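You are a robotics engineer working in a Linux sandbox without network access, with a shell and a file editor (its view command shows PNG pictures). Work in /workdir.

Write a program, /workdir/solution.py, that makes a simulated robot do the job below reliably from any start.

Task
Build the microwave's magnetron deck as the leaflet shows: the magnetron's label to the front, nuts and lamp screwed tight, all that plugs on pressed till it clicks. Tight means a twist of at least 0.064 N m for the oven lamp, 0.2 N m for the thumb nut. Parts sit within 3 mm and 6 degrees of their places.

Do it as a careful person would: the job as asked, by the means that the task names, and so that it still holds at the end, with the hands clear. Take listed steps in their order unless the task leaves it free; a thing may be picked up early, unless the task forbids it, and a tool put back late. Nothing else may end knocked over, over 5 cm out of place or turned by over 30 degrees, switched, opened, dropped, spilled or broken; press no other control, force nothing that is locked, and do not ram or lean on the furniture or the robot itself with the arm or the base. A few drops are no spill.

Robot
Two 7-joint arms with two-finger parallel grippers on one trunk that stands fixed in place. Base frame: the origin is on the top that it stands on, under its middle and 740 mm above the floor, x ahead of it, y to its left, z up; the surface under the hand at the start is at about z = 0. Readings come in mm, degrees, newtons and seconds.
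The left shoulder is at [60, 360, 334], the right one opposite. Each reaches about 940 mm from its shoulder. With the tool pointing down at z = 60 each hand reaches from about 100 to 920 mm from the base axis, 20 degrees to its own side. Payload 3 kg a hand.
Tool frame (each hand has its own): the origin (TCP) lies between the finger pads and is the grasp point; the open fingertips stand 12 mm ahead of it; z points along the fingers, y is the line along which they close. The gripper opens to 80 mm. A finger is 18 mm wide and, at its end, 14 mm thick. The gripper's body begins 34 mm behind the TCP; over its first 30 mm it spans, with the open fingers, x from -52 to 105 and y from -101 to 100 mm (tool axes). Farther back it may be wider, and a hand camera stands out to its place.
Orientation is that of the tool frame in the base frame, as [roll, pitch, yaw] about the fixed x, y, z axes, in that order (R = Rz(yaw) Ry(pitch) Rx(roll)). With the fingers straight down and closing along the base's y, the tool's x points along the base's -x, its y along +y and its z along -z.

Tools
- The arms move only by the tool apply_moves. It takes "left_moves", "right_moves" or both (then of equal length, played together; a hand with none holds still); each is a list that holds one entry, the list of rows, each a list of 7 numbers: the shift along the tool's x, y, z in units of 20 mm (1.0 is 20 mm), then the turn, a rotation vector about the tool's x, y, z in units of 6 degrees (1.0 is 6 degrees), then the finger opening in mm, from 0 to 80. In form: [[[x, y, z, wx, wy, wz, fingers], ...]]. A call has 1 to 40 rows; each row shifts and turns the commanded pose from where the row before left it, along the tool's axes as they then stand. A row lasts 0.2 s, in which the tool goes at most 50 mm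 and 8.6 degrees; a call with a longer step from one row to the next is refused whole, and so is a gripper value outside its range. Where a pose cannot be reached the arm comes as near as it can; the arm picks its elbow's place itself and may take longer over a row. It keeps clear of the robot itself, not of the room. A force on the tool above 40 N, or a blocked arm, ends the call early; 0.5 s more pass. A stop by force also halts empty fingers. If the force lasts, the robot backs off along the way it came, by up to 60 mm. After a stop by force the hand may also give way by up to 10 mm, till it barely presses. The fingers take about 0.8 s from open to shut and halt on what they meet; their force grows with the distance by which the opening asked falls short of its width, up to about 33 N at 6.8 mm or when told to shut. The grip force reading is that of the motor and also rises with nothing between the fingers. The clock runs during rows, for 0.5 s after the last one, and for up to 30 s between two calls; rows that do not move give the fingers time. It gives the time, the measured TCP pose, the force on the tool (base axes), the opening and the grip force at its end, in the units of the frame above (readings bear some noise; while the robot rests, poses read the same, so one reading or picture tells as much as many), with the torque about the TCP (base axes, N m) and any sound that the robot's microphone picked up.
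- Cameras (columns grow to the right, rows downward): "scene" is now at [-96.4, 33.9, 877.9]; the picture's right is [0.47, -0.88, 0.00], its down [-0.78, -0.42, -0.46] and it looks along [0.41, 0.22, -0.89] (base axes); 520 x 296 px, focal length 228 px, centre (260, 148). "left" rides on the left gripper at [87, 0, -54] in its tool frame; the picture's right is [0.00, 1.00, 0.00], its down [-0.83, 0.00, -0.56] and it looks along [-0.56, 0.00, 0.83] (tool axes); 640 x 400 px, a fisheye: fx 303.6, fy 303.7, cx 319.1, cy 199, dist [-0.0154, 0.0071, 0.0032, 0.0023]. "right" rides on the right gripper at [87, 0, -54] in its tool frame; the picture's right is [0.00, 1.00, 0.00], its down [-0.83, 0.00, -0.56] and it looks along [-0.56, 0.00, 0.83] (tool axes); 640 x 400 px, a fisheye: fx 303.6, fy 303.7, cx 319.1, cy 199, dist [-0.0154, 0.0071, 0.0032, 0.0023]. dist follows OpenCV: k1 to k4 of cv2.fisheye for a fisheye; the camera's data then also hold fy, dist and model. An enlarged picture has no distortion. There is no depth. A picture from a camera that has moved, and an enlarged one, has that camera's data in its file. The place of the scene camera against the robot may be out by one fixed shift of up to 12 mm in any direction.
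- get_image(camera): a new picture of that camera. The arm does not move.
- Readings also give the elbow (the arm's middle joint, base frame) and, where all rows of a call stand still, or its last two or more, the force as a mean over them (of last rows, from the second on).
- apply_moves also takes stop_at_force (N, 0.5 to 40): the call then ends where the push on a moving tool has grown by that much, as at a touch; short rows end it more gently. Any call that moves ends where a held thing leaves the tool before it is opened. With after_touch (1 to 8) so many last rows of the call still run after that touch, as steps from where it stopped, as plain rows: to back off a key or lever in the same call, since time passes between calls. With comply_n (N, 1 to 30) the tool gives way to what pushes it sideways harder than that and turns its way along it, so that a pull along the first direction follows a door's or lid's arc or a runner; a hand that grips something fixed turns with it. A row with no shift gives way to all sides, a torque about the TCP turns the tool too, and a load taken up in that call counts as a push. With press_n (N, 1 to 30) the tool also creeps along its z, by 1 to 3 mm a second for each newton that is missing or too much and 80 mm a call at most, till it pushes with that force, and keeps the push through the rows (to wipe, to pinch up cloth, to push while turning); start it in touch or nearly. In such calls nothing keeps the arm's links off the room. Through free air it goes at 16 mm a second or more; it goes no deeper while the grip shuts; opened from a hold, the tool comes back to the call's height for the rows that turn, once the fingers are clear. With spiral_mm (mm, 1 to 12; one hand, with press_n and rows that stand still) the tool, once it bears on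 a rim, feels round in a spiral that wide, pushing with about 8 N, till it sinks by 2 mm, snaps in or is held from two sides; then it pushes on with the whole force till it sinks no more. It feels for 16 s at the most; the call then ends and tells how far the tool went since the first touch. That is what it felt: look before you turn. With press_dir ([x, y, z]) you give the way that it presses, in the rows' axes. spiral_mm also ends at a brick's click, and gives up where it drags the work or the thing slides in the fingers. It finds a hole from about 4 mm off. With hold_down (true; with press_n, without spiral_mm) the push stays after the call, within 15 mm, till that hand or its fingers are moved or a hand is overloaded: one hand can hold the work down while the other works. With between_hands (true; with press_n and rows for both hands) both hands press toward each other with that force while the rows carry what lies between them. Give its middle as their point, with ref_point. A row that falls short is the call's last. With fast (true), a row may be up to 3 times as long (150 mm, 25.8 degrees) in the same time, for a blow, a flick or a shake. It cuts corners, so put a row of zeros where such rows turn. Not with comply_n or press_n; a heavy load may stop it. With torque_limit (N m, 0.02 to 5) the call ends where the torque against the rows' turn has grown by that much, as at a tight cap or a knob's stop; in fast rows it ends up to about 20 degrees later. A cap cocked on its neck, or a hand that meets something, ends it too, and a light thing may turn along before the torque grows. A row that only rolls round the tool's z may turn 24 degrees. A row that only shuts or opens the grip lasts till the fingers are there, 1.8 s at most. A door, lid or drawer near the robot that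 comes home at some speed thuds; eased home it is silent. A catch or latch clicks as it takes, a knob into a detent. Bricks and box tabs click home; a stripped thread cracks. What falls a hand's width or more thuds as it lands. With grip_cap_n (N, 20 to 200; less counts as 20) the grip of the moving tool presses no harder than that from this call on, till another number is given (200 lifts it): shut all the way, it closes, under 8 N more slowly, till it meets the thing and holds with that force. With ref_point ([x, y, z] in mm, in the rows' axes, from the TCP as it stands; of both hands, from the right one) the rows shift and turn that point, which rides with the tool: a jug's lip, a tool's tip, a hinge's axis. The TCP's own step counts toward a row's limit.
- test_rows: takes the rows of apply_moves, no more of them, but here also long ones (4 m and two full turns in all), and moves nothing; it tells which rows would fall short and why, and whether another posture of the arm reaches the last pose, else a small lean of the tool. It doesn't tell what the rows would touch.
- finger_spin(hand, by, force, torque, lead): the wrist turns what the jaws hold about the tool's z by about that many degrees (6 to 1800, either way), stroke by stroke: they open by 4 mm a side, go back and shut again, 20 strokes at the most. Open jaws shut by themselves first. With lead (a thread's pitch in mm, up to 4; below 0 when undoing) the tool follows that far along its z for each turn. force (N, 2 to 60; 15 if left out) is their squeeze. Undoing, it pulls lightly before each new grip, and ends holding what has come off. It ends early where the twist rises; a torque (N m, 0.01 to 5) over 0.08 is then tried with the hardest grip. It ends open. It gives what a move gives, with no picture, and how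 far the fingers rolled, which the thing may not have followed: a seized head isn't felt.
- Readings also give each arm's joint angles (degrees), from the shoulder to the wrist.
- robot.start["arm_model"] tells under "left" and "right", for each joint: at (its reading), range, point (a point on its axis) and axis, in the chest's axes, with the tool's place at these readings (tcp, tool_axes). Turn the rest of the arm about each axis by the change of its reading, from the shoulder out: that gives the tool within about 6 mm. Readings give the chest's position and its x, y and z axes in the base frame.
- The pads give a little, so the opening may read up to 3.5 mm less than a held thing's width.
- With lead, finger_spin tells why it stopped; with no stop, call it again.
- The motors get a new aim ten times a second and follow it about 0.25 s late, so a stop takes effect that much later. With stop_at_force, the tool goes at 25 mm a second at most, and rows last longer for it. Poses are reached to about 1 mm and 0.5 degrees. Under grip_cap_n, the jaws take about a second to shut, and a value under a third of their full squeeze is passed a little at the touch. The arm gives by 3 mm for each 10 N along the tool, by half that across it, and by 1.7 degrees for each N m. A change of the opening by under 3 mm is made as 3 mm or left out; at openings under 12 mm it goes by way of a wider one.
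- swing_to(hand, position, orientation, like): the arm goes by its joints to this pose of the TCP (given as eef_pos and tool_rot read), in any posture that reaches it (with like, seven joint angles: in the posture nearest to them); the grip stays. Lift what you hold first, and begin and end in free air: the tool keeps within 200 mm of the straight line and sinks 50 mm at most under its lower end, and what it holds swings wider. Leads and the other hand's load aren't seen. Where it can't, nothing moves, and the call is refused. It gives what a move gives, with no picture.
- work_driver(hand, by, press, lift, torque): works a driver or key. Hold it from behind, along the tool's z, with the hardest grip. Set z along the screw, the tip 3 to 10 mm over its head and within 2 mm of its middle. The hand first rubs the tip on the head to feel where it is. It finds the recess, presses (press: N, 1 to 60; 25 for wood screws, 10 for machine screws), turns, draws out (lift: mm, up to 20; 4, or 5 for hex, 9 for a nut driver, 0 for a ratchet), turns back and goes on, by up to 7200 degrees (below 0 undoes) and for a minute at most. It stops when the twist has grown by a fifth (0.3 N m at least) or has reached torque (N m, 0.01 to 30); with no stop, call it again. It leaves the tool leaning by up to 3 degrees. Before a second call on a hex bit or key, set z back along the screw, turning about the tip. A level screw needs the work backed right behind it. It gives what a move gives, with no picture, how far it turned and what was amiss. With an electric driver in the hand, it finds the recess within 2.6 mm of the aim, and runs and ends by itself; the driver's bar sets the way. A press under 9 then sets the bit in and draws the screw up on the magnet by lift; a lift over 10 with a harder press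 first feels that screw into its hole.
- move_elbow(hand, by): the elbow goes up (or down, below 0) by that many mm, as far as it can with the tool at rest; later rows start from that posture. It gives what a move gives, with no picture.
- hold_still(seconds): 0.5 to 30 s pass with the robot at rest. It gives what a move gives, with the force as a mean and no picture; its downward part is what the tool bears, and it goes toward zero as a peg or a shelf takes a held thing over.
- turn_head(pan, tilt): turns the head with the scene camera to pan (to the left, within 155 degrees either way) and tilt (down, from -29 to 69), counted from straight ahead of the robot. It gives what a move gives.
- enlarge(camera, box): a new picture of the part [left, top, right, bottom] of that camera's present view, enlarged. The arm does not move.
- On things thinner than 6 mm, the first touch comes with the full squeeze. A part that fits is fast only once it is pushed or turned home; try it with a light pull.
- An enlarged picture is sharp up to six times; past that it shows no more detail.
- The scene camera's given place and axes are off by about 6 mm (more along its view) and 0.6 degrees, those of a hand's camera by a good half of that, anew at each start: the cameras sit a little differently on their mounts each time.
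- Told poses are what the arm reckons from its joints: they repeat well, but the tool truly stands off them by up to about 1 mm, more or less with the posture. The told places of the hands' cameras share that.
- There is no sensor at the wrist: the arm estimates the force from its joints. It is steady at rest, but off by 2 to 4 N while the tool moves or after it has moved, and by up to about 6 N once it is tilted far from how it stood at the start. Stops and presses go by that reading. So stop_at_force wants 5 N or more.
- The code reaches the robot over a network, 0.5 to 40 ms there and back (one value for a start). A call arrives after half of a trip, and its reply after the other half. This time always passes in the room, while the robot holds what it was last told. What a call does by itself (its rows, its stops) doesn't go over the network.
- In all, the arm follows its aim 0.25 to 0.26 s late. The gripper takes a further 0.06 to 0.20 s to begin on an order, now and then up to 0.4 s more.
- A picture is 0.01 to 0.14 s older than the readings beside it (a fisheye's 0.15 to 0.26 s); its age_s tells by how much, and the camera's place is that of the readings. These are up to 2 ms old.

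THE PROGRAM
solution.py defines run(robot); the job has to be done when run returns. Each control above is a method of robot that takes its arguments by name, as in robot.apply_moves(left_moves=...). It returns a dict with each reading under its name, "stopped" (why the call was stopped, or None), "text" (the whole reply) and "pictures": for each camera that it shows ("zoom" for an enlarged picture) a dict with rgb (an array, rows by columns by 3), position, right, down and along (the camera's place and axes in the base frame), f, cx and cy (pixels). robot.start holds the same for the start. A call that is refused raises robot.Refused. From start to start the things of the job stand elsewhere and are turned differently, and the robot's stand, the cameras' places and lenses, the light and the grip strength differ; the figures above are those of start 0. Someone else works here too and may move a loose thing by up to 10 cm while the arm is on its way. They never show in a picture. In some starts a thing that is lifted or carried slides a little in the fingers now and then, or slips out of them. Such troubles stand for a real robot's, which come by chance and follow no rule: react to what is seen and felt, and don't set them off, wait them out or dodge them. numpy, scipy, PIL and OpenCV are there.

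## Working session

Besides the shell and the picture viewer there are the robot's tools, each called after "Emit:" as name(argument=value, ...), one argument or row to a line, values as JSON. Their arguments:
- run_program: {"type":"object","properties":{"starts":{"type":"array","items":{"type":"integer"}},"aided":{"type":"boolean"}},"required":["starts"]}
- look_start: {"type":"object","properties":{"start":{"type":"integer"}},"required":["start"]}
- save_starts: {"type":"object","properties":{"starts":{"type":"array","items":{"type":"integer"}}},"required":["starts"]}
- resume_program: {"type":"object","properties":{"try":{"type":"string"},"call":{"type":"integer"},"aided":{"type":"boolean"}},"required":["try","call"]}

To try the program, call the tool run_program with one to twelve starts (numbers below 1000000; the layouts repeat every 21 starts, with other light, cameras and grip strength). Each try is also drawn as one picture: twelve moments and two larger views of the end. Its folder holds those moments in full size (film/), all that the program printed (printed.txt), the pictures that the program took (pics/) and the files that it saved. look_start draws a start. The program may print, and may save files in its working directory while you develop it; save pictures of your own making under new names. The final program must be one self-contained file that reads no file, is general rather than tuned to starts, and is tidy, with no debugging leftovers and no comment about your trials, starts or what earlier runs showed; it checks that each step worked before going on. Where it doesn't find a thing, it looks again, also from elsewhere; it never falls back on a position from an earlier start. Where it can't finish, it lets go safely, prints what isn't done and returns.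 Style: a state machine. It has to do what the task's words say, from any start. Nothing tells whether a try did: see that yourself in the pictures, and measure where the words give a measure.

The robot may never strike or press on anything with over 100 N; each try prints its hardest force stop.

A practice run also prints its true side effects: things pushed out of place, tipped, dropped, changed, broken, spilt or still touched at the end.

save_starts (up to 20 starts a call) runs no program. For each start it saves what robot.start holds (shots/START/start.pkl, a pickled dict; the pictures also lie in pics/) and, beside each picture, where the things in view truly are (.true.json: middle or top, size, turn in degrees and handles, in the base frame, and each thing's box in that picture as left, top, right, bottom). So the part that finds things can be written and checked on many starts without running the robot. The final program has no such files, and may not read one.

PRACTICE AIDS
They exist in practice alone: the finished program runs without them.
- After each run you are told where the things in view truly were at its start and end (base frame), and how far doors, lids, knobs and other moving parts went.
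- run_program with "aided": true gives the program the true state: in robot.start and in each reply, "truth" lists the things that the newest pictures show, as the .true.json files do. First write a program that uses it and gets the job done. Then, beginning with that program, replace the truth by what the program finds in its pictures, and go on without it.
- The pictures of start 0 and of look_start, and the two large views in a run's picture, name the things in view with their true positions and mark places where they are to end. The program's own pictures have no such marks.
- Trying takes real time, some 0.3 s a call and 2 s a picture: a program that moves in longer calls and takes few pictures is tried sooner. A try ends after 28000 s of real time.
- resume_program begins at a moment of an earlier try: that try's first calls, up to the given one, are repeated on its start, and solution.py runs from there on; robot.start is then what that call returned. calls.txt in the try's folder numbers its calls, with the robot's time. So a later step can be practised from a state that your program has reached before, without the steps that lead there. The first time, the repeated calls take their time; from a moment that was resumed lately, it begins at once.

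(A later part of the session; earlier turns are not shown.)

```bash
cd /workdir/dev; cat src/d_arm.py
```

```text
# ---------------------------------------------------------------------------
# The arms: kinematics and bulk
# ---------------------------------------------------------------------------

UPPER_ARM, ELBOW, FOREARM, WRIST, REACH = 316.0, 82.5, 384.0, 88.0, 207.0
LINKS = ((0, 0, 0), (0, -90, 0), (0, 90, UPPER_ARM), (ELBOW, 90, 0), (-ELBOW, -90, FOREARM), (0, 90, 0),
         (WRIST, 90, REACH))
JOINT_ZEROS = np.array([0, 0, 0, 0, 0, 180.0, 0])
JOINT_SENSES = {'left': np.array([-1, 1, -1, -1, -1, -1, -1]), 'right': np.array([1, 1, 1, -1, 1, -1, 1])}
SHOULDER = np.array([60.0, 360.0, 334.0])
FOOT_ZONE = (100, 143)  # Radius and height of the space round each arm's foot that the robot keeps its hands out of.
HALF_TURN = np.diag([-1.0, -1.0, 1.0])
TWISTS = {degrees: turn(X, degrees)[:3, :3] for degrees in (-90, 0, 90)}

# Balls that cover the arm: link (-1 is the foot, 6 the tool), middle in that link's frame, radius.
ARM_BALLS = np.array([
    (-1, -85, 0, -290, 80), (-1, -5, 45, -310, 62), (-1, -5, -45, -310, 62), (-1, 0, 0, -250, 74),
    (0, 0, 0, -170, 64), (0, 0, -35, -85, 66), (0, 0, -65, 0, 68), (1, 0, 0, 0, 62), (1, 0, 0, 65, 68),
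    (1, 0, -80, 45, 76), (2, 0, 0, -165, 68), (2, 0, 0, -95, 62), (2, 45, 35, -40, 62),
    (3, 0, 0, -52, 64), (3, 0, 0, 52, 64), (3, -50, 45, 30, 62), (4, 0, 0, -275, 62), (4, 0, 15, -215, 60),
    (4, 0, 62, -160, 42), (4, 0, 85, -110, 38), (4, 0, 88, -55, 44), (4, 0, 72, 0, 58),
    (5, 0, 0, -5, 54), (5, 88, 28, 0, 56), (5, 88, -25, 0, 54), (6, 0, 0, -130, 49), (6, 0, 70, -122, 30),
    (6, 0, -70, -122, 30), (6, 93, 0, -64, 24), (6, 52, 0, -86, 20), (6, -38, 0, -60, 28),
    *[(6, 0, y, z, 32) for y in (-80, -40, 0, 40, 80) for z in (-55, -86)],
    *[(6, 0, y, -8, 23) for y in (-48, -24, 0, 24, 48)]], float)
FOOT, TRUNK, FOREARM_BALLS, OUTER_ARM, HAND_BALLS = slice(0, 5), slice(0, 13), slice(16, 20), slice(19, 46), slice(28, None)


def about_z(radians):
    cosine, sine = np.cos(radians), np.sin(radians)
    axes = np.zeros(np.shape(radians) + (3, 3))
    axes[..., 0, 0], axes[..., 0, 1], axes[..., 1, 0], axes[..., 1, 1], axes[..., 2, 2] = cosine, -sine, sine, cosine, 1
    return axes


class Arm:
    """Joint angles are in degrees, as the robot reads them.

    `shunned` holds postures that did not work out; `leeway` is how much nearer to the robot itself the arm may be planned.
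    """

    def __init__(self, side, limits):
        self.shoulder = SHOULDER * [1, 1 if side == 'left' else -1, 1]
        self.senses = JOINT_SENSES[side]
        self.low, self.high = np.array(limits, float).T
        self.shunned, self.leeway = [], 0.0

    def links(self, joints):
        """Origins and axes of the foot and the seven links; the last is the tool."""
        joints = np.radians(np.asarray(joints, float) * self.senses + JOINT_ZEROS)
        origins = [np.broadcast_to(self.shoulder, joints.shape[:-1] + (3,))]
        axes = [np.broadcast_to(np.eye(3), joints.shape[:-1] + (3, 3))]
        for index, (sideways, degrees, along) in enumerate(LINKS):
            turned = axes[-1] @ TWISTS[degrees] @ about_z(joints[..., index])
            origins.append(origins[-1] + axes[-1][..., 0] * sideways + turned[..., 2] * along)
            axes.append(turned)
        axes[-1] = axes[-1] @ HALF_TURN
        return np.stack(origins, -2), np.stack(axes, -3)

    def tool(self, joints):
        origins, axes = self.links(joints)
        return frame(origins[-1], axes[-1])

    def balls(self, joints, table=ARM_BALLS):
        """Middles and radii of the balls that cover the arm."""
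        origins, axes = self.links(joints)
        link = table[:, 0].astype(int) + 1
        centres = origins[..., link, :] + (axes[..., link, :, :] @ table[:, 1:4, None])[..., 0]
        return np.concatenate([centres, np.broadcast_to(table[:, 4:], centres.shape[:-1] + (1,))], -1)

    def postures(self, pose, step=3.0):
        """The joint angles that reach the pose, for the last joint in steps over its range."""
        last = np.radians(np.arange(self.low[6], self.high[6], step) * self.senses[6])
        sixth_axes = pose[:3, :3] @ HALF_TURN @ about_z(-last) @ TWISTS[-90]
        wrist = pose[:3, 3] - self.shoulder - REACH * pose[:3, 2] - WRIST * sixth_axes[..., 0]
        upper, lower = np.hypot(UPPER_ARM, ELBOW), np.hypot(FOREARM, ELBOW)
        found = []
        with np.errstate(invalid='ignore'):
            fourth = (np.arccos((upper ** 2 + lower ** 2 - (wrist ** 2).sum(-1)) / (2 * upper * lower))
                      + np.arctan2(UPPER_ARM, ELBOW) + np.arctan2(FOREARM, ELBOW) - 2 * np.pi)
            across = ELBOW - ELBOW * np.cos(fourth) - UPPER_ARM * np.sin(fourth)
            along = ELBOW * np.sin(fourth) - UPPER_ARM * np.cos(fourth) - FOREARM
            back = -np.einsum('nji,nj->ni', sixth_axes, wrist)
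            lean = np.arcsin(back[:, 2] / across)
            for fifth in (lean, np.pi - lean):
                sixth = np.arctan2(along, across * np.cos(fifth)) - np.arctan2(back[:, 1], back[:, 0])
                outer = TWISTS[90] @ about_z(fourth) @ TWISTS[-90] @ about_z(fifth) @ TWISTS[90] @ about_z(sixth)
                inner = sixth_axes @ outer.swapaxes(1, 2)
                for sign in BOTH:
                    found.append(np.column_stack([np.arctan2(sign * inner[:, 1, 2], sign * inner[:, 0, 2]),
                                                  sign * np.arccos(np.clip(inner[:, 2, 2], -1, 1)),
                                                  np.arctan2(sign * inner[:, 2, 1], -sign * inner[:, 2, 0]),
                                                  fourth, fifth, sixth, last]))
            middle = (self.low + self.high) / 2
            joints = ((np.degrees(np.vstack(found)) - JOINT_ZEROS) * self.senses - middle + 180) % 360 - 180 + middle
            return joints[self.margin(joints) > 3]

    def margin(self, joints):
        return np.minimum(joints - self.low, self.high - joints).min(-1)

    def strain(self, joints):
        """How awkward a posture is: near a joint's end, stretched out, wrung, or like one that was not reached."""
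        room = np.minimum(joints - self.low, self.high - joints)
        return (4 * np.exp(-room / 7).sum(-1) + 4 * np.exp((28 - joints[..., 3]) / 10)
                + ((joints[..., [0, 2, 4]] / [110, 130, 90]) ** 2).sum(-1)
                + sum(6 * np.exp(-((joints - posture) ** 2).sum(-1) / 40 ** 2) for posture in self.shunned))

    def nearest(self, pose, joints):
        """The posture for this pose that follows on from `joints`, or None."""
        found = self.postures(pose, 1.5)
        if not len(found):
            return None
        return found[np.argmin(((found - joints) ** 2).sum(1) + 30 * self.strain(found))]


CAMERA = frame((87, 0, -54), np.column_stack([Y, np.cross(unit((-0.5612, 0, 0.8277)), Y), unit((-0.5612, 0, 0.8277))]))
TIP = 12.25


@cache
def gripper_parts(opening):
    """The fingers, the body and the camera: each as its pose in the tool's frame and its boxes' low and high corners."""
    fingers = []
    for half, inner, outer, back, front in ((7.2, 0, 14.4, 0, TIP), (9, 0, 14.4, -5.5, 10.5), (9.3, 8.4, 19, -11, -5.5),
                                            (10, 11, 22.6, -17, -11), (10.5, 12.5, 26, -34, -17)):
        fingers += [((-half, opening / 2 + inner, back), (half, opening / 2 + outer, front)),
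                    ((-half, -opening / 2 - outer, back), (half, -opening / 2 - inner, front))]
    body = [((-20.5, -102, -150), (20.5, 102, -34)), ((-53, -17, -80), (-20, 17, -42)), ((20, -7, -104), (82, 7, -66)),
            ((-45, -32, -160), (45, 32, -106))]
    camera = [((-13.3, -13.3, -24.7), (13.3, 13.3, 1.9))]
    return [(pose, np.array(boxes, float)) for pose, boxes in ((np.eye(4), fingers), (np.eye(4), body), (CAMERA, camera))]


@cache
def gripper_corners(opening):
    ends = list(itertools.product((False, True), repeat=3))
    return [move(pose, np.where(ends, boxes[:, :1], boxes[:, 1:]).reshape(-1, 3)) for pose, boxes in gripper_parts(opening)]


@cache
def fingers_at(opening):
    solids = []
    outline = [(x * side, z) for side in BOTH for x, z in ((8.8, -5.5), (8.8, 9.3), (6.3, 11.8))]
    for side in BOTH:
        for colour, inner, outer in (('black', 0, 9.5), ('metal', 9.5, 14.35)):
            solids.append(Solid([(x, side * (opening / 2 + y), z) for x, z in outline for y in (inner, outer)], colour))
        sections = ((8.8, 8.4, 16, -5.5), (10.5, 18.5, 26, -23), (10.5, 12.5, 26, -34))
        solids.append(Solid([(x * k, side * (opening / 2 + y), z) for x, *ys, z in sections for y in ys for k in BOTH],
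                            weight=0))
    return Kind('fingers', Shape(solids + [box(40, 202, (-105, -34), weight=0)], 0.7))


# ---------------------------------------------------------------------------
# What stands in the way
# ---------------------------------------------------------------------------

def box_distance(offsets):
    """Signed distance from a box, given how far a point lies outside its sides along each axis."""
    outside = np.maximum(offsets, 0)
    return np.sqrt(np.einsum('...k,...k', outside, outside)) + np.minimum(offsets.max(-1), 0)


class Room:
    """The things as rough boxes, and the other arm, against which a whole arm with its load is checked."""

    def __init__(self, things, arm, other, load=None):
        self.arm, self.other = arm, other
        self.table = ARM_BALLS if load is None else np.vstack([ARM_BALLS, [(6, *point, 6) for point in load]])
        self.radii = self.table[:, 4]
        blocks = [(thing.pose @ pose, half) for thing in things for pose, half in thing.kind.shape.blocks]
        self.axes = np.hstack([pose[:3, :3] for pose, _ in blocks]).astype(np.float32)
        self.centres = np.concatenate([pose[:3, 3] @ pose[:3, :3] for pose, _ in blocks]).astype(np.float32)
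        self.halves = np.concatenate([half for _, half in blocks]).astype(np.float32)

    def clearance(self, joints, with_hand=True):
        """The least room around the arm, for each posture. Without the hand, things count only against the links."""
        centres = self.arm.balls(np.atleast_2d(joints), self.table)[..., :3]

        def between(part, others, radii):
            own = centres[:, part]
            squares = (own ** 2).sum(-1)[..., None] + (others ** 2).sum(-1)[..., None, :] - 2 * own @ others.swapaxes(-1, -2)
            return (np.sqrt(np.maximum(squares, 0)) - self.radii[part, None] - radii).min((1, 2))

        moving = slice(TRUNK.stop - 3, None if with_hand else HAND_BALLS.start - 3)
        outer = slice(OUTER_ARM.start, None) if with_hand else OUTER_ARM
        offsets = np.abs(centres[:, moving].astype(np.float32) @ self.axes - self.centres) - self.halves
        things = box_distance(offsets.reshape(*offsets.shape[:2], -1, 3)).min(-1)
        x, y, z = np.moveaxis(centres[:, OUTER_ARM], -1, 0)
        feet = box_distance(np.stack([np.hypot(x - SHOULDER[0], np.abs(y) - SHOULDER[1]), z], -1) - FOOT_ZONE)
        return np.min([(np.minimum(things, centres[:, moving, 2]) - self.radii[moving]).min(1),
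                       (feet - self.radii[OUTER_ARM]).min(1) + self.arm.leeway,
                       between(slice(FOOT.stop, None), self.other[:, :3], self.other[:, 3]) - 10,
                       2 * (between(outer, centres[:, TRUNK], self.radii[TRUNK]) - 8 + self.arm.leeway),
                       between(HAND_BALLS, centres[:, FOREARM_BALLS], self.radii[FOREARM_BALLS]) + 20], axis=0)

    def passes(self, start, end, margin):
        """Whether the straight way between two postures keeps the margin, or what its ends have of it."""
        count = 3 + int((np.abs(end - start) @ [8, 8, 6, 6, 3, 3, 1.5]) / 25)
        room = self.clearance(np.linspace(start, end, count))
        steps = np.arange(count)
        return bool((room >= np.minimum(margin, np.minimum(room[0] + 2 * steps, room[-1] + 2 * steps[::-1])) - 1).all())

    def exits(self, joints, margin, random):
        """Postures near this one with more room: with the tool raised, and at random."""
        raised = [joints]
        for _ in range(4):
            posture = self.arm.nearest(shift(z=55) @ self.arm.tool(raised[-1]), raised[-1])
            raised += [] if posture is None else [posture]
        near = np.vstack([raised, joints + random.normal(0, 1, (120, 7)) * random.uniform(3, 25, (120, 1))])
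        room = self.clearance(near)
        return near[(room > min(room[0] + 8, margin + 5)) & (self.arm.margin(near) > 3)][:18]

    def route(self, start, end, margin, random, passed):
        """Postures by way of which the arm gets from start to end, or None. It has lately come through `passed`."""
        if self.passes(start, end, margin):
            return [end]
        raised = np.array([0, -25, 0, 130, 0, 75, 0])
        for spread, kept in ((20, margin), (45, margin), (45, margin * 0.7), (70, margin * 0.4)):
            stops = start + (end - start) * random.uniform(-0.1, 1.1, (400, 1))
            stops += (raised - stops) * [0, 1, 1, 1, 1, 1, 0] * random.uniform(0, spread / 60, (400, 1))
            stops += random.normal(0, spread, (400, 7)) * random.uniform(0.1, 0.8, (400, 1))
            stops = stops[self.arm.margin(stops) > 6]
            stops = np.vstack([start, end, *passed, *self.exits(start, kept, random), *self.exits(end, kept, random),
                               stops[self.clearance(stops) > kept + 5][:110]])
            lengths = np.linalg.norm((stops[:, None] - stops) * [1.5, 1.5, 1.2, 1.2, 0.8, 0.8, 0.4], axis=2) + 15
            lengths[0, 1] = lengths[1, 0] = np.inf
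            proven = set()
            for _ in range(400):
                before = dijkstra(lengths, indices=1, return_predecessors=True)[1]
                if before[0] < 0:
                    break
                way = [0]
                while way[-1] != 1:
                    way.append(before[way[-1]])
                for a, b in itertools.pairwise(way):
                    if (a, b) not in proven and not self.passes(stops[a], stops[b], kept):
                        lengths[a, b] = lengths[b, a] = np.inf
                        break
                    proven.add((a, b))
                else:
                    return list(stops[way[1:]])
        return None


class Spot:
    """The things around one place in their true shapes, against which the gripper is checked."""

    def __init__(self, things, centre):
        points, planes = [np.zeros((1, 3))], [np.array([[0, 0, 1.0, 0]])]
        for thing in things:
            shape, local = thing.kind.shape, move(inv(thing.pose), centre)
            near = [s for s in shape.solids if s.distance(local) < 230]
            planes += [solid.planes @ inv(thing.pose) for solid in near]
            if near:
                points.append(move(thing.pose, shape.wires[np.linalg.norm(shape.wires - local, axis=1) < 230]))
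        self.points = np.vstack(points).astype(np.float32)
        self.planes = np.vstack(planes).astype(np.float32)
        self.firsts = np.cumsum([0] + [len(p) for p in planes[:-1]])

    def distance(self, points):
        heights = points.astype(np.float32) @ self.planes[:, :3].T + self.planes[:, 3]
        return np.maximum.reduceat(heights, self.firsts, axis=1).min(1)

    def clearance(self, pose, opening, cap=10.0):
        """The room around the fingers, and around the rest of the gripper."""
        room = []
        for (mount, boxes), corners in zip(gripper_parts(opening), gripper_corners(opening)):
            low, high = boxes[:, 0], boxes[:, 1]
            local = move(inv(pose @ mount).astype(np.float32), self.points)
            near = local[((local > low.min(0) - cap) & (local < high.max(0) + cap)).all(1)][:, None]
            room.append(min(self.distance(move(pose, corners)).min(),
                            box_distance(np.maximum(low - near, near - high)).min(initial=cap)))
        return room[0], min(room[1:])
```

```bash
cd /workdir/dev; cat src/e_body.py
```

```text
# ---------------------------------------------------------------------------
# Moving and looking
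# ---------------------------------------------------------------------------

DOWN = turn(Y, 180)
WIDE = 80.0
MARGIN = 18.0
BITE = 2.9
PARKED = np.array([0.0, -35, -70, 115, -30, 80, 19])
AIM = CAMERA @ turn(X, 8)


class Setback(Exception):
    """A step did not go as planned."""


class Refusal(Setback):
    """The robot declined a call."""


class DeadEnd(Setback):
    """The arm found no way to a posture."""


def cheapest(options, rate, least=0.0):
    """The result with the lowest cost. Options are (first cost, option); `rate` gives (further cost, result) or None."""
    best = None
    for cost, option in sorted(options, key=lambda entry: entry[0]):
        if best and cost + least >= best[0]:
            break
        rated = rate(option)
        if rated and (best is None or cost + rated[0] < best[0]):
            best = (cost + rated[0], rated[1])
    return best


def rows_along(poses, opening, step=30.0, degrees=8.0):
    """Rows that take the tool straight from pose to pose, by at most `step` and `degrees` each."""
    rows = []
    for start, end in itertools.pairwise(poses):
        distance, turned = gap(start, end)
        count = max(1, int(np.ceil(max(distance / step, turned / degrees))))
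        for a, b in itertools.pairwise(blend(start, end, k / count) for k in range(count + 1)):
            change = inv(a) @ b
            rows.append([*(change[:3, 3] / 20).tolist(), *(rotvec(change) / 6).tolist(), float(opening)])
    return rows


def still_rows(count, opening):
    return [[0.0] * 6 + [float(opening)]] * count


class Hand:
    """`load` is the thing it holds, `hold` that thing's pose in the tool's frame, `trail` its way back to free air."""

    def __init__(self, side, start):
        self.side = side
        self.arm = Arm(side, start['arm_model'][side]['range'])
        self.lens = {key: start['pictures'][side][key] for key in ('f', 'cx', 'cy')}
        self.correction = np.eye(4)
        self.mat = None
        self.asked = WIDE
        self.load = self.hold = None
        self.trail = []
        self.passed = deque(maxlen=12)
        self.read(start)

    def read(self, reply):
        turned = Rotation.from_euler('xyz', reply[self.side + '_tool_rot'], degrees=True)
        self.pose = frame(reply[self.side + '_eef_pos'], turned.as_matrix())
        self.joints = np.array(reply[self.side + '_joint angles'], float)
        self.opening = float(reply[self.side + '_opening'])
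        self.force = np.array(reply[self.side + '_force'], float)
        self.torque = np.array(reply[self.side + '_torque'], float)
        if self.load:
            self.load.pose = self.pose @ self.hold


class Body:
    """The robot, and the things that it knows of."""

    def __init__(self, robot):
        self.robot = robot
        self.hands = [Hand(side, robot.start) for side in ('left', 'right')]
        self.active = self.hands[0]
        self.things = []
        self.clicked = False
        self.random = np.random.default_rng(0)

    def call(self, control, **arguments):
        try:
            reply = getattr(self.robot, control)(**arguments)
        except self.robot.Refused as refusal:
            raise Refusal(f'{control} was refused: {refusal}') from None
        if 'left_eef_pos' in reply:
            for hand in self.hands:
                hand.read(reply)
        self.clicked |= any(sound in str(reply.get('heard')) for sound in ('snap', 'click'))
        for hand in self.hands:
            if hand.load and (hand.opening < 3 or 'left the tool' in str(reply.get('stopped'))):
                self.let_fall(hand)
                raise Setback('the part slipped out of the fingers')
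        return reply

    def let_fall(self, hand):
        """Puts the hand's load where it comes to rest if it falls straight down."""
        thing, hand.load = hand.load, None
        below = Spot([other for other in self.things if other is not thing], thing.middle * [1, 1, 0] + 60 * Z)
        points = move(thing.pose, thing.kind.shape.outline)
        fall = next(drop for drop in itertools.count(0, 2) if below.distance(points - Z * (drop + 2)).min() < -1)
        thing.pose = shift(z=-fall) @ thing.pose

    def known(self, kind):
        return [thing for thing in self.things if thing.kind is kind]

    def on_table(self, points, border=0.0):
        """Which points lie over the table. The leaflet stands in its middle, at the back."""
        x, y, _ = np.moveaxis(move(inv(self.known(LEAFLET)[0].pose), points), -1, 0)
        return (np.abs(x) < 750 - border) & (y < np.where(np.abs(x) < 210, 10, 205) - border / 2) & (points[..., 0] > border - 110)

    def other(self, hand):
        return self.hands[hand is self.hands[0]]

    def room(self, hand, load=None, hold=None):
        """What the hand has to keep clear of once the other is parked."""
        if load is None:
            load, hold = hand.load, hand.hold
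        other = self.other(hand)
        return Room([thing for thing in self.things if thing is not load], hand.arm, other.arm.balls(PARKED),
                    None if load is None else move(hold, load.kind.shape.outline))

    def travel(self, hand, goal):
        """Parks the other arm, and takes this one through free air to the posture."""
        other = self.other(hand)
        for each in self.hands:
            self.back_out(each)
        if np.abs(other.joints - PARKED).max() > 10:
            room = self.room(other)
            room.other = hand.arm.balls(hand.joints)
            self.swing(other, PARKED, room)
        self.active = hand
        self.swing(hand, goal, self.room(hand))

    def swing(self, hand, goal, room):
        """Where the robot declines a swing close to itself, the tool is led along the same way."""
        way = room.route(hand.joints, goal, MARGIN, self.random, hand.passed)
        if way is None:
            hand.arm.shunned.append(goal)
            raise DeadEnd('there is no free way for the arm')
        for start, end in zip([hand.joints, *way], way):
            hand.passed.append(start)
            count = int(np.ceil((np.abs(end - start) / [50, 50, 50, 50, 70, 70, 130]).max()))
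            for joints in np.linspace(start, end, count + 1)[1:]:
                pose = hand.arm.tool(joints)
                turned = Rotation.from_matrix(pose[:3, :3]).as_euler('xyz', degrees=True)
                try:
                    reply = self.call('swing_to', hand=hand.side, position=pose[:3, 3].tolist(),
                                      orientation=turned.tolist(), like=joints.tolist())
                except Refusal:
                    reply = self.glide(hand, *map(hand.arm.tool, np.linspace(hand.joints, joints, 9)[1:]), step=20)
                if reply['stopped'] or gap(hand.pose, pose)[0] > 12:
                    hand.arm.shunned.append(goal)
                    raise Setback(f'the arm did not get there: {reply["stopped"]}')

    def play(self, hand, rows, **options):
        for first in range(0, len(rows), 40):
            reply = self.call('apply_moves', **{hand.side + '_moves': [rows[first:first + 40]]}, **options)
            if reply['stopped']:
                break
        return reply

    def glide(self, hand, *poses, step=30.0, degrees=7.0, **options):
        return self.play(hand, rows_along([hand.pose, *poses], hand.asked, step, degrees), **options)

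    def ensure_reach(self, hand, *poses):
        """Asks the robot whether the tool can go straight from pose to pose."""
        rows = rows_along([hand.pose, *poses], hand.asked, 40, 20)[:40]
        text = self.call('test_rows', **{hand.side + '_moves': [rows]})['text']
        if 'fall short' in text:
            hand.arm.shunned.append(hand.joints)
            hand.arm.leeway -= 5
            raise Setback(text)

    def feel(self, hand, *poses):
        """Glides slowly in among the things, through what should be free air, and notes the way back."""
        self.ensure_reach(hand, *poses)
        for pose in poses:
            hand.trail.append(hand.pose)
            self.glide(hand, pose, step=5, degrees=2, stop_at_force=10)
            if gap(hand.pose, pose)[0] > 3:
                hand.arm.shunned.append(hand.joints)
                raise Setback('the hand met something')

    def back_out(self, hand):
        """Goes back to free air by the way the hand came."""
        trail, hand.trail = hand.trail[::-1], []
        if trail and self.glide(hand, *trail, step=10, degrees=4)['stopped']:
            hand.trail = [trail[-1], frame(trail[-1][:3, 3] * Z - hand.pose[:3, 3] * Z) @ hand.pose]
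            raise Setback('the hand was stopped on its way out')

    def open_to(self, hand, opening, **options):
        hand.asked = opening
        self.play(hand, still_rows(2, opening), **options)

    def press(self, hand, force, rows, **options):
        """Pushes straight down."""
        self.play(hand, still_rows(rows, hand.asked), press_n=force, press_dir=(-hand.pose[2, :3]).tolist(), **options)

    def roll(self, hand, tool, reach, laps):
        """Spins what stands between the barely open fingers clockwise: each pad in turn wipes along it."""
        side = unit(tool[:3, 1] * [1, 1, 0])
        lap = [frame(np.cross(side, Z) * reach * a + side * BITE * b) @ tool for a, b in ((-1, -1), (1, -1), (1, 1), (-1, 1))]
        if self.glide(hand, *lap * laps, tool, step=6.5)['stopped']:
            raise Setback('the hand met something as it rolled the part')

    def twist(self, hand, arc, squeeze, **options):
        """Grips, turns along the arc and lets go. Returns whether the torque ended the stroke."""
        opening = hand.asked
        self.play(hand, rows_along([hand.pose, arc[0]], opening) + still_rows(2, 0), grip_cap_n=squeeze)
        stopped = self.play(hand, rows_along(arc, 0), **options)['stopped']
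        self.open_to(hand, opening)
        if stopped and 'torque' not in stopped:
            raise Setback('the hand met something as it turned')
        return bool(stopped)

    def picture(self, hand, points, border=0.15, slop=0.6):
        """An enlarged picture of the points by the hand's camera."""
        self.call('hold_still', seconds=0.5)
        local = move(inv(hand.pose @ CAMERA @ hand.correction), points)
        off_axis = np.arctan2(np.linalg.norm(local[:, :2], axis=1), local[:, 2])[:, None]
        pixels = unit(local[:, :2]) * off_axis * hand.lens['f'] + [hand.lens['cx'], hand.lens['cy']]
        low, high = np.clip([pixels.min(0), pixels.max(0)], 0, [640, 400])
        half = int(np.clip((high - low).max() * (0.5 + border), 55, 165))
        column, row = np.clip((low + high) / 2, half, [640 - half, 400 - half]).astype(int).tolist()
        reply = self.call('enlarge', camera=hand.side, box=[column - half, row - half, column + half, row + half])
        view = View(reply['pictures']['zoom'], hand)
        view.slop = slop
        view.cover = [Thing(fingers_at(round(hand.opening, 1)), hand.pose)]
        if hand.load:
            view.cover.append(Thing(hand.load.kind, hand.load.pose))
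        other = self.other(hand)
        view.balls = np.vstack([hand.arm.balls(hand.joints)[:OUTER_ARM.start], other.arm.balls(other.joints)])
        return view

    def look(self, points, distance, rate_direction, hands=None, border=0.15):
        """Takes a camera to where it sees the points best, and returns its picture.

        rate_direction gives the cost of looking from a direction (from the points to the eye).
        """
        target = (points.min(0) + points.max(0)) / 2
        sights, rooms = {}, {hand: self.room(hand) for hand in hands or self.hands if not hand.load}
        options = []
        for index, direction in enumerate(DIRECTIONS):
            first = rate_direction(direction)
            for farther, roll in itertools.product((1.0, 1.4), range(0, 360, 30)):
                pose = frame(target + direction * distance * farther) @ align(Z, -direction) @ turn(Z, roll) @ inv(AIM)
                for hand in rooms:
                    outward = unit((pose[:3, 3] - hand.arm.shoulder) * [1, 1, 0])
                    awkward = 2 * (1 + pose[2, 2]) + 0.4 * (1 + pose[:3, 0] @ outward) + 0.8 * (hand is not self.active)
                    behind = max(0, 90 - pose[0, 3]) / 30
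                    options.append((first + awkward + behind + 3 * (farther - 1), (hand, pose, (index, farther))))

        def rate(option):
            hand, pose, key = option
            eye = move(pose, CAMERA[:3, 3])
            if key not in sights:
                sights[key] = in_sight(eye, points, [thing for thing in self.things if thing.kind is not UNKNOWN])
            postures = hand.arm.postures(pose, 5)
            costs = hand.arm.strain(postures) + np.abs(postures - hand.joints).mean(1) / 50
            for k in np.argsort(costs)[:5:2]:
                spare = rooms[hand].clearance(postures[k])[0] - MARGIN - 12
                if spare > 0:
                    balls = np.vstack([hand.arm.balls(postures[k])[:OUTER_ARM.start], rooms[hand].other])
                    seen = sights[key] & in_sight(eye, points, (), balls)
                    return costs[k] + 10 * (1 - seen.mean()) + 2 * np.exp(-spare / 12), (hand, postures[k])
            return None

        for _ in range(4):
            best = cheapest(options, rate, 2.0)
            if best is None:
                break
            hand, joints = best[1]
            with contextlib.suppress(DeadEnd):
                self.travel(hand, joints)
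                if hand.asked != WIDE:
                    self.open_to(hand, WIDE)
                return self.picture(hand, points, border)
            options = [entry for entry in options if gap(entry[1][1], hand.arm.tool(joints))[0] > 100]
        raise Setback('there is no place to look from')
```

```bash
cd /workdir/dev; cat src/b_shapes.py; cat harness.py; cat rp.py; cat tgrasp.py; cat ed.py
```

```text
# ---------------------------------------------------------------------------
# The things of the job
# ---------------------------------------------------------------------------

BOTH = (-1, 1)
ROUND = 24


@dataclass(eq=False)
class Kind:
    """What is known of one kind of thing, in its own frame (z up as it is fitted).

    key: the colour by which it is spotted.  key_area: the smallest patch of that colour worth a look, in square mm.
    fold: how many equal turns about `axis` leave it the same.  flips: it may also go in upside down.
    downs: the directions that may point at the table when it lies loose.
    grips: (middle between the pads, closing axis, width, cost) of each way to hold it.
    flat: it stands level on the table, and other things may lie on it.  squeeze: the hardest grip for it, in N.
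    """
    name: str
    shape: Shape
    key: str = None
    key_area: float = 0.0
    fold: int = 1
    flips: bool = False
    downs: tuple = (-Z,)
    grips: tuple = ()
    axis: np.ndarray = field(default_factory=lambda: Z)
    flat: bool = False
    squeeze: float = 200

    def __post_init__(self):
        turns = [turn(self.axis, 360 * k / self.fold) for k in range(self.fold)]
        if self.flips:
            turns += [spin @ frame(self.shape.centre) @ turn(Y, 180) @ frame(-self.shape.centre) for spin in turns]
        self.turns = np.array(turns)
        self.slack = (8, (10, 10, 12)) if self.grips else ((20, 20, 0.1), (0.05, 0.05, 6))

    def resting(self, down):
        """Its pose on a level surface through the origin, with its middle over the origin."""
        pose = align(down, -Z)
        middle = move(pose, self.shape.centre)
        return shift(-middle[0], -middle[1], -self.shape.lowest(pose)) @ pose

    def stands(self, down):
        """Whether it can be set down with this side below and will stay so."""
        corners = move(self.resting(down), self.shape.corners)
        feet = corners[corners[:, 2] < 1.5, :2]
        if self.fold == ROUND and abs(unit(down) @ self.axis) < 0.5:
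            return np.ptp(feet, axis=0).max() > 11
        return min(-feet.min(0).max(), feet.max(0).min()) > 0.09 * corners[:, 2].max()

    def period(self, down):
        """The turn about the vertical after which it rests the same."""
        return 360 / sum(angle(spin[:3, :3] @ down, down) < 1 for spin in self.turns)

    def nearest(self, pose, to):
        """Of the poses in which it looks the same as in `pose`, the one turned least from `to`."""
        alike = pose @ self.turns
        pose = alike[np.argmax((alike[:, :3, :3] * to[:3, :3]).sum((1, 2)))]
        if self.fold == ROUND:
            pose = pose @ turn(self.axis, rotvec(inv(pose) @ to) @ self.axis)
        return pose

    def misfit(self, a, b):
        """How far its middle, and by how many degrees it, differs between two poses."""
        centre = frame(self.shape.centre)
        return gap(self.nearest(a, b) @ centre, b @ centre)

    def same(self, a, b, mm, degrees):
        distance, turned = self.misfit(a, b)
        return distance < mm and turned < degrees


def deck_solids():
    solids = [box(429.5, 199.5, (9, 12), 'metal', 0.8), box(420, 190, (0, 9), weight=0),
              box(79.4, 181, (12, 36), 'metal', 0.8, at=(-110, 0)),
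              cylinder(12.5, (36, 39.2), 'metal', at=(-110, 0)), hole(10, 39.2, 1, 'dark', at=(-110, 0)),
              cylinder(16, (12, 16), 'white', at=(-190, -50)), cylinder(12.9, (16, 32.1), 'white', at=(-190, -50)),
              hole(8.25, 32.1, 1, 'dark', at=(-190, -50)), patch(69.8, 21.7, 12, 1, 'brass', at=(-18.2, -83.2)),
              box(57.7, 39.6, (12, 33.8), 'black', 0.3, at=(165, 60)), patch(52.2, 34, 33.8, at=(165, 60)),
              box(35.9, 35.9, (12, 23.9), 'black', 0.3, at=(165, -5)),
              box(49.7, 25.7, (12, 15.9), 'black', 0.3, at=(165, -66))]
    for side in BOTH:
        solids += [cylinder(8.1, (36, 40.5), 'metal', at=(-110, 75 * side)),
                   cylinder(3, (40.5, 58.6), 'metal', at=(-110, 75 * side)),
                   cylinder(3, (12, 27), 'metal', at=(-18, 45 * side)),
                   cylinder(3, (12, 44), 'metal', at=(65, 68 * side)),
                   patch(4, 9.2, 23.9, at=(165 + 7 * side, -5))]
        solids += [box(5.8, y, (15.9, 25.3), 'brass', at=(165 + 14.5 * side, -66)) for y in ((-8.3, -5.6), (5.6, 8.3))]
    return solids


def magnetron_solids():
    solids = [box(47.7, 179.6, (0, 3), 'metal'), box(85.6, 73.6, (3, 55), 'metal'),
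              box(49.7, 58, (55, 85.2), 'metal', 1.5, at=(-16, 0)), patch(41.9, 49.9, 85.3, 1, 'black', at=(-16, 0)),
              lathe([(4, 55), (4, 60), (3.2, 61)], 'brass', at=(30, 0)), cylinder(8, (-20, 0), weight=0)]
    for side in BOTH:
        solids += [hole(4, 3, at=(0, 75 * side)),
                   hole(1, 85.4, 1, 'orange', at=(-16 + 10 * side, 0), scale=(6.8, 19))]
    return solids


def motor_solids():
    solids = [box(31.7, 163.6, (0, 3.8), 'metal', 0.3), box(53.6, (-29.9, 12), (3.8, 33.5), 'iron'),
              cylinder(8.55, (33.5, 39.8), 'metal'), lathe([(3, 39.8), (3, 52.8), (2, 53.8)], 'metal'),
              box(37.8, (12, 29.3), (4.7, 32.4), 'orange', 4, weight=0.5)]
    for side in BOTH:
        solids += [hole(4, 3.8, at=(0, 68 * side)), box(8, (12, 29.9), (4, 33.8), 'white', 0.8, at=(23 * side, 0))]
    return solids


def duct_solids():
    solids = [box(43.7, 67.7, (83.3, 85.9), 'teal', 0.3), box(32, 15.9, (85.9, 100), 'teal', 1.8)]
    for side in BOTH:
        solids += [box(43.7, 2.6, (0, 83.3), 'teal', 0.3, at=(0, 32.55 * side)),
                   cylinder(8.55, (0, 7.9), 'teal', at=(0, 45 * side)), hole(3.5, 7.9, at=(0, 45 * side))]
    return solids


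def capacitor_solids():
    can = joined(cylinder(13.4, (0, 78.6), 'mirror', at=(11.5, 0), stretch=(0, 2.4)),
                 cylinder(7.5, (0, 78.6), at=(-17.3, 0), stretch=(0, 8.3)))
    return [can, box(27.8, 11.9, (79, 88.6), 'black', 1.2), box(40, 24, (78.5, 78.7), 'white', weight=0),
            *[box(24.3, 0.8, (33.6, 63.9), 'white', at=(0, 15.5 * side)) for side in BOTH]]


DECK = Kind('deck', Shape(deck_solids(), 3), 'brass', 600, flat=True)
GROMMET = Kind('grommet', Shape([cylinder(9.48, (0, 12), 'black'), hole(3.5, 12, weight=0.5),
                                 hole(3.5, 0, -1, weight=0.5)], 1),
               'black', 90, ROUND, True, (-Z, X), [((0, 0, 6), Y, 19, 0), ((0, 0, 6), Z, 12, 3)], squeeze=20)
GASKET = Kind('gasket', Shape([cylinder(20.85, (0, 4), 'brass'), hole(13.8, 4), hole(13.8, 0, -1)]),
              'brass', 150, ROUND, True, (-Z,), [((0, 0, 2.7), Y, 41.5, 0)])
MAGNETRON = Kind('magnetron', Shape(magnetron_solids(), 3, [(shift(z=33), np.array([43, 37, 53])),
                                                            (shift(z=2), np.array([24, 90, 2]))]),
                 'orange', 100, 1, False,
                 (-Z, (0, 0.25, -1), (0, -0.25, -1), X, -X), [((-16, 0, 71), X, 50, 0), ((-4, 0, 45), Y, 74, 2), ((-8, 0, 71), Y, 58, 1)])
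MOTOR = Kind('motor', Shape(motor_solids(), 2.5), 'orange', 100, 1, False, (-Z, X, -X), [((0, -2, 22), X, 54, 0)])
NUT = Kind('nut', Shape([lathe([(12.85, 5), (12.85, 14), (12.5, 15)], 'brass'), cylinder(8.6, (0, 5), 'brass'),
                         hole(3.3, 15), hole(3.3, 0, -1)], 1),
           'brass', 120, ROUND, False, (-Z, Z, X), [((0, 0, 10), Y, 25.5, 0), ((0, 0, 7.5), Z, 15, 3)])
LID = Kind('lid', Shape([box(55.8, 63.8, (0, 10.9), 'black', 0.6), box(16.2, 39.7, (10.9, 22.9), 'black', 1.8),
                         patch(50, 58, 0, -1)], 2),
           'black', 900, 2, False, (-Z, Z), [((0, 0, 17.5), X, 16, 0), ((0, 0, 17.5), Y, 40, 0.5), ((0, 0, 6), X, 56, 2)])
CUTOUT = Kind('cutout', Shape([cylinder(9.5, (0, 7.1), 'metal'), cylinder(9.5, (7.1, 22), 'orange'),
                               cylinder(2.8, (22, 25), 'black'), hole(5.3, 0, -1)], 1),
              'orange', 60, ROUND, False, (X, -Z), [((0, 0, 14), Y, 19, 0), ((0, 0, 12.5), Z, 25, 20)])
DUCT = Kind('duct', Shape(duct_solids(), 2.5), 'teal', 700, 2, False, (-Z, X),
            [((0, 0, 93), Y, 16, 0), ((0, 0, 93), X, 32, 0.5), ((0, 0, 72), Y, 68, 3)])
WHEEL = Kind('wheel', Shape([cylinder(28, (0, 2), 'white'), cylinder(28, (26, 28), 'white'), hole(22.4, 28),
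                             cylinder(27, (2, 26), 'white', weight=0.3)], 2),
             'white', 300, ROUND, False, (-Z, Z, X), [((0, 0, 20), Y, 55, 0), ((0, 0, 14), Z, 28, 5)])
CAPACITOR = Kind('capacitor', Shape(capacitor_solids(), 2), 'black', 90, 1, False, (-Z, Y, -Y, -X, X),
                 [((0, 0, z), axis, width, cost + abs(z - 66) / 12)
                  for z in (66, 42) for axis, width, cost in ((Y, 31.5, 0), (X, 49.7, 1.5))])
RELAY = Kind('relay', Shape([box(29.8, 27.6, (0, 31.9), 'brass', 1.2),
                             *[box(1.2, 5.8, (-8, 0), 'brass', weight=2, at=(7 * side, 0)) for side in BOTH]]),
             'brass', 300, 2, False, (Y, X, Z), [((0, 0, 19), X, 30, 0), ((0, 0, 19), Y, 28, 0), ((0, 0, 12), Z, 40, 10)])
FUSE = Kind('fuse', Shape([cylinder(5, z, colour, pose=turn(Y, 90)) for z, colour in
                           (((-18.65, -10.5), 'metal'), ((-10.5, 10.5), 'white'), ((10.5, 18.65), 'metal'))], 1),
            'white', 80, ROUND, True, (-Z,), [((0, 0, 0), Y, 10, 0), ((0, 0, 0), X, 37.3, 20)], X)
BOOT = Kind('boot', Shape([box(35.9, 20, (0, 9), 'red', 0.3), box(35.8, 19.8, (7, 18.7), 'red', 2),
                           patch(30, 14, 0, -1)]),
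            'red', 150, 2, False, (-Z, Y, Z, X), [((0, 0, 11), Y, 20, 0), ((0, 0, 11), X, 36, 0.5), ((0, 0, 9.3), Z, 18.7, 5)])
LAMP = Kind('lamp', Shape([lathe([(4, 0), (6.6, 3.3), (6.6, 18)], 'brass'),
                           lathe([(6.9, 18), (12.4, 26), (12.4, 43.5), (11, 47), (4, 54)], 'white')]),
            'white', 150, ROUND, False, (X, (1, 0, -0.24), -Z), [((0, 0, 37), Y, 25, 0), ((0, 0, 27), Z, 54, 20)], squeeze=20)
STUD = Kind('stud', Shape([cylinder(4.5, (0, 15))]), grips=[((0, 0, 9), Y, 9, 0)])

TRAYS = (
    Kind('lamp tray', Shape([box(269, 69.2, (0, 8), 'blue', 1), cylinder(11.8, (8, 22), 'blue', at=(-100, 0)),
                             cylinder(11.8, (8, 21.5), 'blue', at=(100, 0))], 3), 'blue', 1500, flat=True),
    Kind('fuse tray', Shape([box(280.5, 69.2, (0, 8), 'blue', 1),
                             *[box(4, 28, (8, 18), 'blue', 0.5, at=(-110 + 12 * side, 0)) for side in BOTH],
                             *[box(6, 17.6, (8, 20.8), 'blue', 0.5, at=(-45 + 14.6 * side, 0)) for side in BOTH]], 3),
         'blue', 1500, flat=True),
    Kind('nut tray', Shape([box(180, 100, (0, 8), 'blue', 1),
                            *[cylinder(2, (8, 13.5), 'blue', at=(x, 28 * side), weight=0)
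                              for x in (-60, 0, 60) for side in BOTH]], 3), 'blue', 1500, 2, flat=True),
    Kind('magnetron stand', Shape([box(76, 116, (0, 8), 'blue', 1), box(70, 84, (8, 32.5), 'blue', weight=0)], 3),
         'blue', 200, 2, flat=True))
LAMP_TRAY, FUSE_TRAY, NUT_TRAY, STAND = TRAYS
CROSSWISE = np.arange(-126, -53, 12.0)
LEAFLET = Kind('leaflet', Shape(
    [Solid([(x, y, z) for x in (-210, 210) for y, z in ((0, 0), (0, 4), (150, 264), (152, 262))], 'white'),
     Solid([(x, y, z) for x in (-208, 208) for y, z in ((4, 0), (200, 0), (152, 258))], weight=0)], 6,
    [(turn(X, -30) @ shift(0, 90, 150), np.array([212, 94, 156]))]), 'white', 20000)
WALL = Kind('wall', Shape([box(3000, (0, 200), (0, 1500))], 200))
MAST = Kind('mast', Shape(
    [cylinder(47, (0, 55)), cylinder(34, (55, 90)), box((-115, 77), 56, (84, 105)),
     Solid([(x - 0.17 * z, y, z) for x in (-8, 32) for y in (-18, 18) for z in (105, 800)]),
     *[lathe([(76, 0), (76, 20), (58, 140)], at=(25, 360 * side), stretch=(42, 8)) for side in BOTH]], 6,
    [(shift(0, 0, 42), np.array([47, 47, 42])), (shift(-19, 0, 95), np.array([96, 28, 11])),
     (turn(Y, -9.6) @ shift(12, 0, 460), np.array([22, 20, 355])), (shift(-130, 0, 880), np.array([110, 100, 90])),
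     (shift(-600, 0, 500), np.array([550, 5, 500]))]))
UNKNOWN = Kind('what is not yet seen', Shape([box((100, 900), 2400, (0, 130))], 200))


@dataclass(eq=False)
class Thing:
    kind: Kind
    pose: np.ndarray

    @property
    def middle(self):
        return move(self.pose, self.kind.shape.centre)


"""dev wrapper: logs, checkpoints (ck/NN.pkl at each choose), pictures with overlays; resumes by time_s"""
import sys,time,pickle,os,glob,traceback,json
import lib
from lib import *
KINDS={k.name:k for k in vars(lib).values() if isinstance(k,Kind)}; KINDS.update({k.name:k for k in TRAYS})
class P(pickle.Pickler):
    def persistent_id(s,o):
        if isinstance(o,Kind): return ('f',[k for k in np.arange(0,810)/10 if False] or float(o.shape.solids[0].points[:,1].max()*-2)) if o.name=='fingers' else ('k',o.name)
        if isinstance(o,Hand): return ('h',o.side)
class U(pickle.Unpickler):
    def persistent_load(s,p): return KINDS[p[1]] if p[0]=='k' else fingers_at(round(p[1],1)) if p[0]=='f' else s.hands[p[1]]
def dump(o,f):
    with open(f,'wb') as h: P(h).dump(o)
class HH: pass
def load(f,hands=None):
    u=U(open(f,'rb'))
    if hands is None:
        hands={s:HH() for s in('left','right')}
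        for s,(c,m) in pickle.load(open(os.path.dirname(f)+'/../hands.pkl','rb')).items(): hands[s].correction,hands[s].mat,hands[s].side=c,m,s
    u.hands=hands; return u.load()
TN={'magnetron deck':'deck','mesh gasket':'gasket','fan motor':'motor','air duct':'duct','rubber grommet':'grommet','thumb nut':'nut','thermal cutout':'cutout','filter box lid':'lid','blower wheel':'wheel','cartridge fuse':'fuse','power relay':'relay','terminal boot':'boot','oven lamp':'lamp'}
def truth(job,b):
    p=job.part; ts=[t for t in getattr(b,'truth',None) or [] if TN.get(t['name'],t['name'])==p.kind.name]
    if ts:
        t=min(ts,key=lambda t:np.linalg.norm(t['centre']-p.middle)); print('  TRUE',np.array(t['centre']),'yaw',t['yaw'],'tilt',t['tilt'],'mine',(p.middle-t['centre']).round(1),'yaw %.0f'%np.degrees(np.arctan2(p.pose[1,0],p.pose[0,0])) if p.kind.fold<3 else '')
class Stop(Exception): pass
def drive(robot,stop=lambda job,state:False,patch=None,resume=None):
    out=sys.stdout; sys.stdout=open('log.txt','w',buffering=1); os.makedirs('ck',exist_ok=True); os.makedirs('v',exist_ok=True)
    np.set_printoptions(suppress=True,linewidth=200)
    t=robot.start['time_s']; saved=None; cv2.setNumThreads(1)
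    if t>0:
        fs=sorted([f for f in sorted(glob.glob('/workdir/runs/*start%s/ck/*.pkl'%os.getcwd().split('start')[-1])) if not resume or all(w in f for w in resume.split())],key=lambda f:-abs(float(f.split('_')[-1][:-4])-t)); print('time',t)
        st=pickle.load(open('/workdir/shots/1/start.pkl','rb')); robot_start=dict(robot.start); 
        lens=pickle.load(open(os.path.dirname(fs[-1])+'/../lens.pkl','rb')); robot_start.update(lens)
        class R:
            start=robot_start
            def __getattr__(s,n): return getattr(robot,n)
        job=Job(R()); b=job.body; saved=load(fs[-1],{h.side:h for h in b.hands}); print('resumed',fs[-1])
        for h in b.hands: vars(h).update({k:v for k,v in saved['hands'][h.side].items() if k not in('joints','pose')})
        b.things,b.active=saved['things'],saved['active']; fresh=job.steps; vars(job).update(saved['job'])
        for a in job.steps:
            n=min((n for n in fresh if n.kind is a.kind),key=lambda n:gap(n.seat,a.seat)[0])
            for k,v in vars(n).items():
                if k not in('part','fast') or not hasattr(a,k): setattr(a,k,v)
    else:
        job=Job(robot); b=job.body; lens=dict(arm_model=robot.start['arm_model'],pictures={s:{k:robot.start['pictures'][s][k] for k in('f','cx','cy')} for s in('left','right')})
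    pickle.dump(lens,open('lens.pkl','wb'))
    call=b.call; clock=[t,0]; texts=open('texts.txt','w',buffering=1)
    def c(n,**k):
        try: r=call(n,**k)
        except Setback as e:
            texts.write('REFUSED %s %s %s\n'%(n,k,e)); print('  REFUSED',n,e,*([np.round(k['like']),'from',np.round([h for h in b.hands if h.side==k['hand']][0].joints),np.round(k['position']),np.round([h for h in b.hands if h.side==k['hand']][0].pose[:3,3])] if n=='swing_to' else [])); raise
        clock[0]=r.get('time_s',clock[0]); b.reply=r
        if n=='enlarge': b.truth=r.get('truth')
        extra=[l for l in r['text'].split('\n') if not l.startswith(('left_','right_','time_s','chest','head','truth','left joints allow','right joints allow'))]
        texts.write('%.2f %s %s | %s\n'%(clock[0],n,{a:v for a,v in k.items() if 'moves' not in a and a not in('position','orientation','like')},' / '.join(extra)[:400]))
        return r
    b.call=c; pic=b.picture
    def p(*a,**k):
        v=pic(*a,**k); clock[1]+=1; print('  [v%d]'%clock[1],end=''); dump((v,[Thing(x.kind,x.pose) for x in b.things if x is not v.hand.load]),'v/%d.pkl'%clock[1]); return v
    b.picture=p
    if patch: patch(job)
    state=getattr(job,saved['state']) if saved else job.rise; t0=time.time(); n=0
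    try:
        while state:
            name=state.__name__; n+=1; i=job.steps.index(job.step) if job.step else -1
            pickle.dump({h.side:(h.correction,h.mat) for h in b.hands},open('hands.pkl','wb'))
            if name not in('rise','survey'):
                dump(dict(state=name,things=b.things,active=b.active,job={k:v for k,v in vars(job).items() if k!='body' and not callable(v)}|({'views':[]} if name in('choose','study') else {}),hands={h.side:{k:getattr(h,k) for k in('correction','mat','asked','load','hold','trail','joints','pose')} for h in b.hands}),'ck/%03d_%s_%.2f.pkl'%(n,name,clock[0]))
            if name!='choose': print('%s %d %s t=%.2f real %.0f cpu %.0f'%(name,i,job.step.kind.name if job.step else '',clock[0],time.time()-t0,time.process_time()))
            if stop(job,name): break
            try:
                state=state()
                if name in('study','check') and job.part: truth(job,b)
            except Setback as e:
                if name in('study','check','pick','carry','insert') and job.part: truth(job,b)
                print('  at',b.active.pose[:3,3].round(1),b.active.force); state=job.after(e)
    except Exception: traceback.print_exc(file=sys.stdout)
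    print('end t=%.2f real %.0f cpu %.0f'%(clock[0],time.time()-t0,time.process_time()))
    sys.stdout=out; return job
import sys,glob,time,re
from lib import *
from fake import Fake
from harness import load
np.set_printoptions(suppress=True,linewidth=200)
def at(run,pat,n=0):
    k=int(run.split('start')[-1].split('_')[0])%21; j=Job(Fake(k if k<20 else 0)); b=j.body
    f=sorted(glob.glob(f'/workdir/runs/{run}/ck/*{pat}*'))[n]; s=load(f,{h.side:h for h in b.hands}); vars(j).update(s['job']); b.things=s['things']; b.active=s['active']
    for h in b.hands:
        vars(h).update(s['hands'][h.side])
        if 'joints' not in s['hands'][h.side]: h.joints=PARKED.copy(); h.pose=h.arm.tool(PARKED)
        T=h.pose; b.robot.swing_to(h.side,T[:3,3].tolist(),Rotation.from_matrix(T[:3,:3]).as_euler('xyz',degrees=True).tolist(),h.joints.tolist())
    return j
def why(j):
    b=j.body; src=Site(b,j.part,j.part.pose,max(20,j.step.entry+4),0.55)
    for name,site in [('src',src)]+[('goal',g) for g in j.goal_sites()]:
        for h in b.hands:
            t=time.time(); gs=grips_of(j.part.kind); opts=[(g,i) for _,g in gs for _,i in site.options(g,h)]; fits=[(g,i) for g,i in opts if site.fit(g,i)]
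            ok=[(g,i) for g,i in fits[::1+len(fits)//60] if site.stance_in(g,h,i)]
            print(name,h.side,len(gs),len(opts),len(fits),len(ok),sorted({(int(g.width),g.lean) for g,i in ok}),'%.0fs'%(time.time()-t))
"""tgrasp.py N layouts…: share of randomly moved parts that cannot be gripped"""
from rp import *
N=int(sys.argv[1]); bad=[]; tot=0; t0=time.time()
for k in map(int,sys.argv[2:]):
    f=sorted(glob.glob(f'/workdir/runs/*_start{k}/ck/003_*'))[-1]; j=at(f.split('/')[3],'003_'); b=j.body; j.steps=leaflet_steps()
    deck=b.known(DECK)[0]; R=np.random.default_rng(k)
    deck.pose=frame(best_pull(deck,deck.middle,[(-110,-75,0),(-190,-50,0)],[t for t in b.things if t.kind in PARTS or t.kind in TRAYS]))@deck.pose
    for h in b.hands: h.arm.leeway=5
    for i,st in enumerate(j.steps):
        j.step=st
        if not j.loose(st.kind): j.part=Thing(st.kind,j.seat()); b.things.append(j.part); st.part=j.part; continue
        j.part=part=min(j.loose(st.kind),key=lambda p:np.linalg.norm(p.middle-j.seat()[:3,3])); m=part.middle
        for n in range(N+1):
            for _ in range(50 if n else 0):
                d=part.kind.downs[R.integers(len(part.kind.downs))]
                T=frame(m*[1,1,0]+turn(Z,R.uniform(0,360))[:3,0]*R.uniform(30,100))@turn(Z,R.uniform(0,360))@part.kind.resting(d)
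                if b.on_table(T[:3,3],30) and Spot([t for t in b.things if t is not part],T[:3,3]).distance(move(T,part.kind.shape.wires)+Z*3).min()>2.5: part.pose=T; break
            tot+=1; src=Site(b,part,part.pose,max(20,st.entry+4),0.55)
            if not any(src.stance(g,h) for _,g in sorted(grips_of(part.kind),key=lambda e:e[0]) for h in b.hands if src.options(g,h)):
                near=min((t for t in b.things if t is not part),key=lambda t:t.kind.shape.distance(move(inv(t.pose),part.kind.shape.outline@part.pose[:3,:3].T+part.pose[:3,3])).min())
                print(k,i,n,part.kind.name,part.middle.round().astype(int),part.pose[2,:3].round(1),near.kind.name,flush=True); bad.append((k,i,part.pose.copy()))
        part.pose=j.seat(); st.part=part
print(len(bad),'of',tot,'%.0fs'%(time.time()-t0)); import pickle; pickle.dump(bad,open(f'/tmp/bad{sys.argv[2]}.pkl','wb'))
def sub(f,a,b,n=1):
    s=open('/workdir/dev/src/'+f).read(); assert s.count(a)>=1,(f,a[:60]); open('/workdir/dev/src/'+f,'w').write(s.replace(a,b) if n==0 else s.replace(a,b,n))
def cut(f,a,b,new=''):
    s=open('/workdir/dev/src/'+f).read(); i=s.index(a); j=s.index(b,i); open('/workdir/dev/src/'+f,'w').write(s[:i]+new+s[j:])
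```

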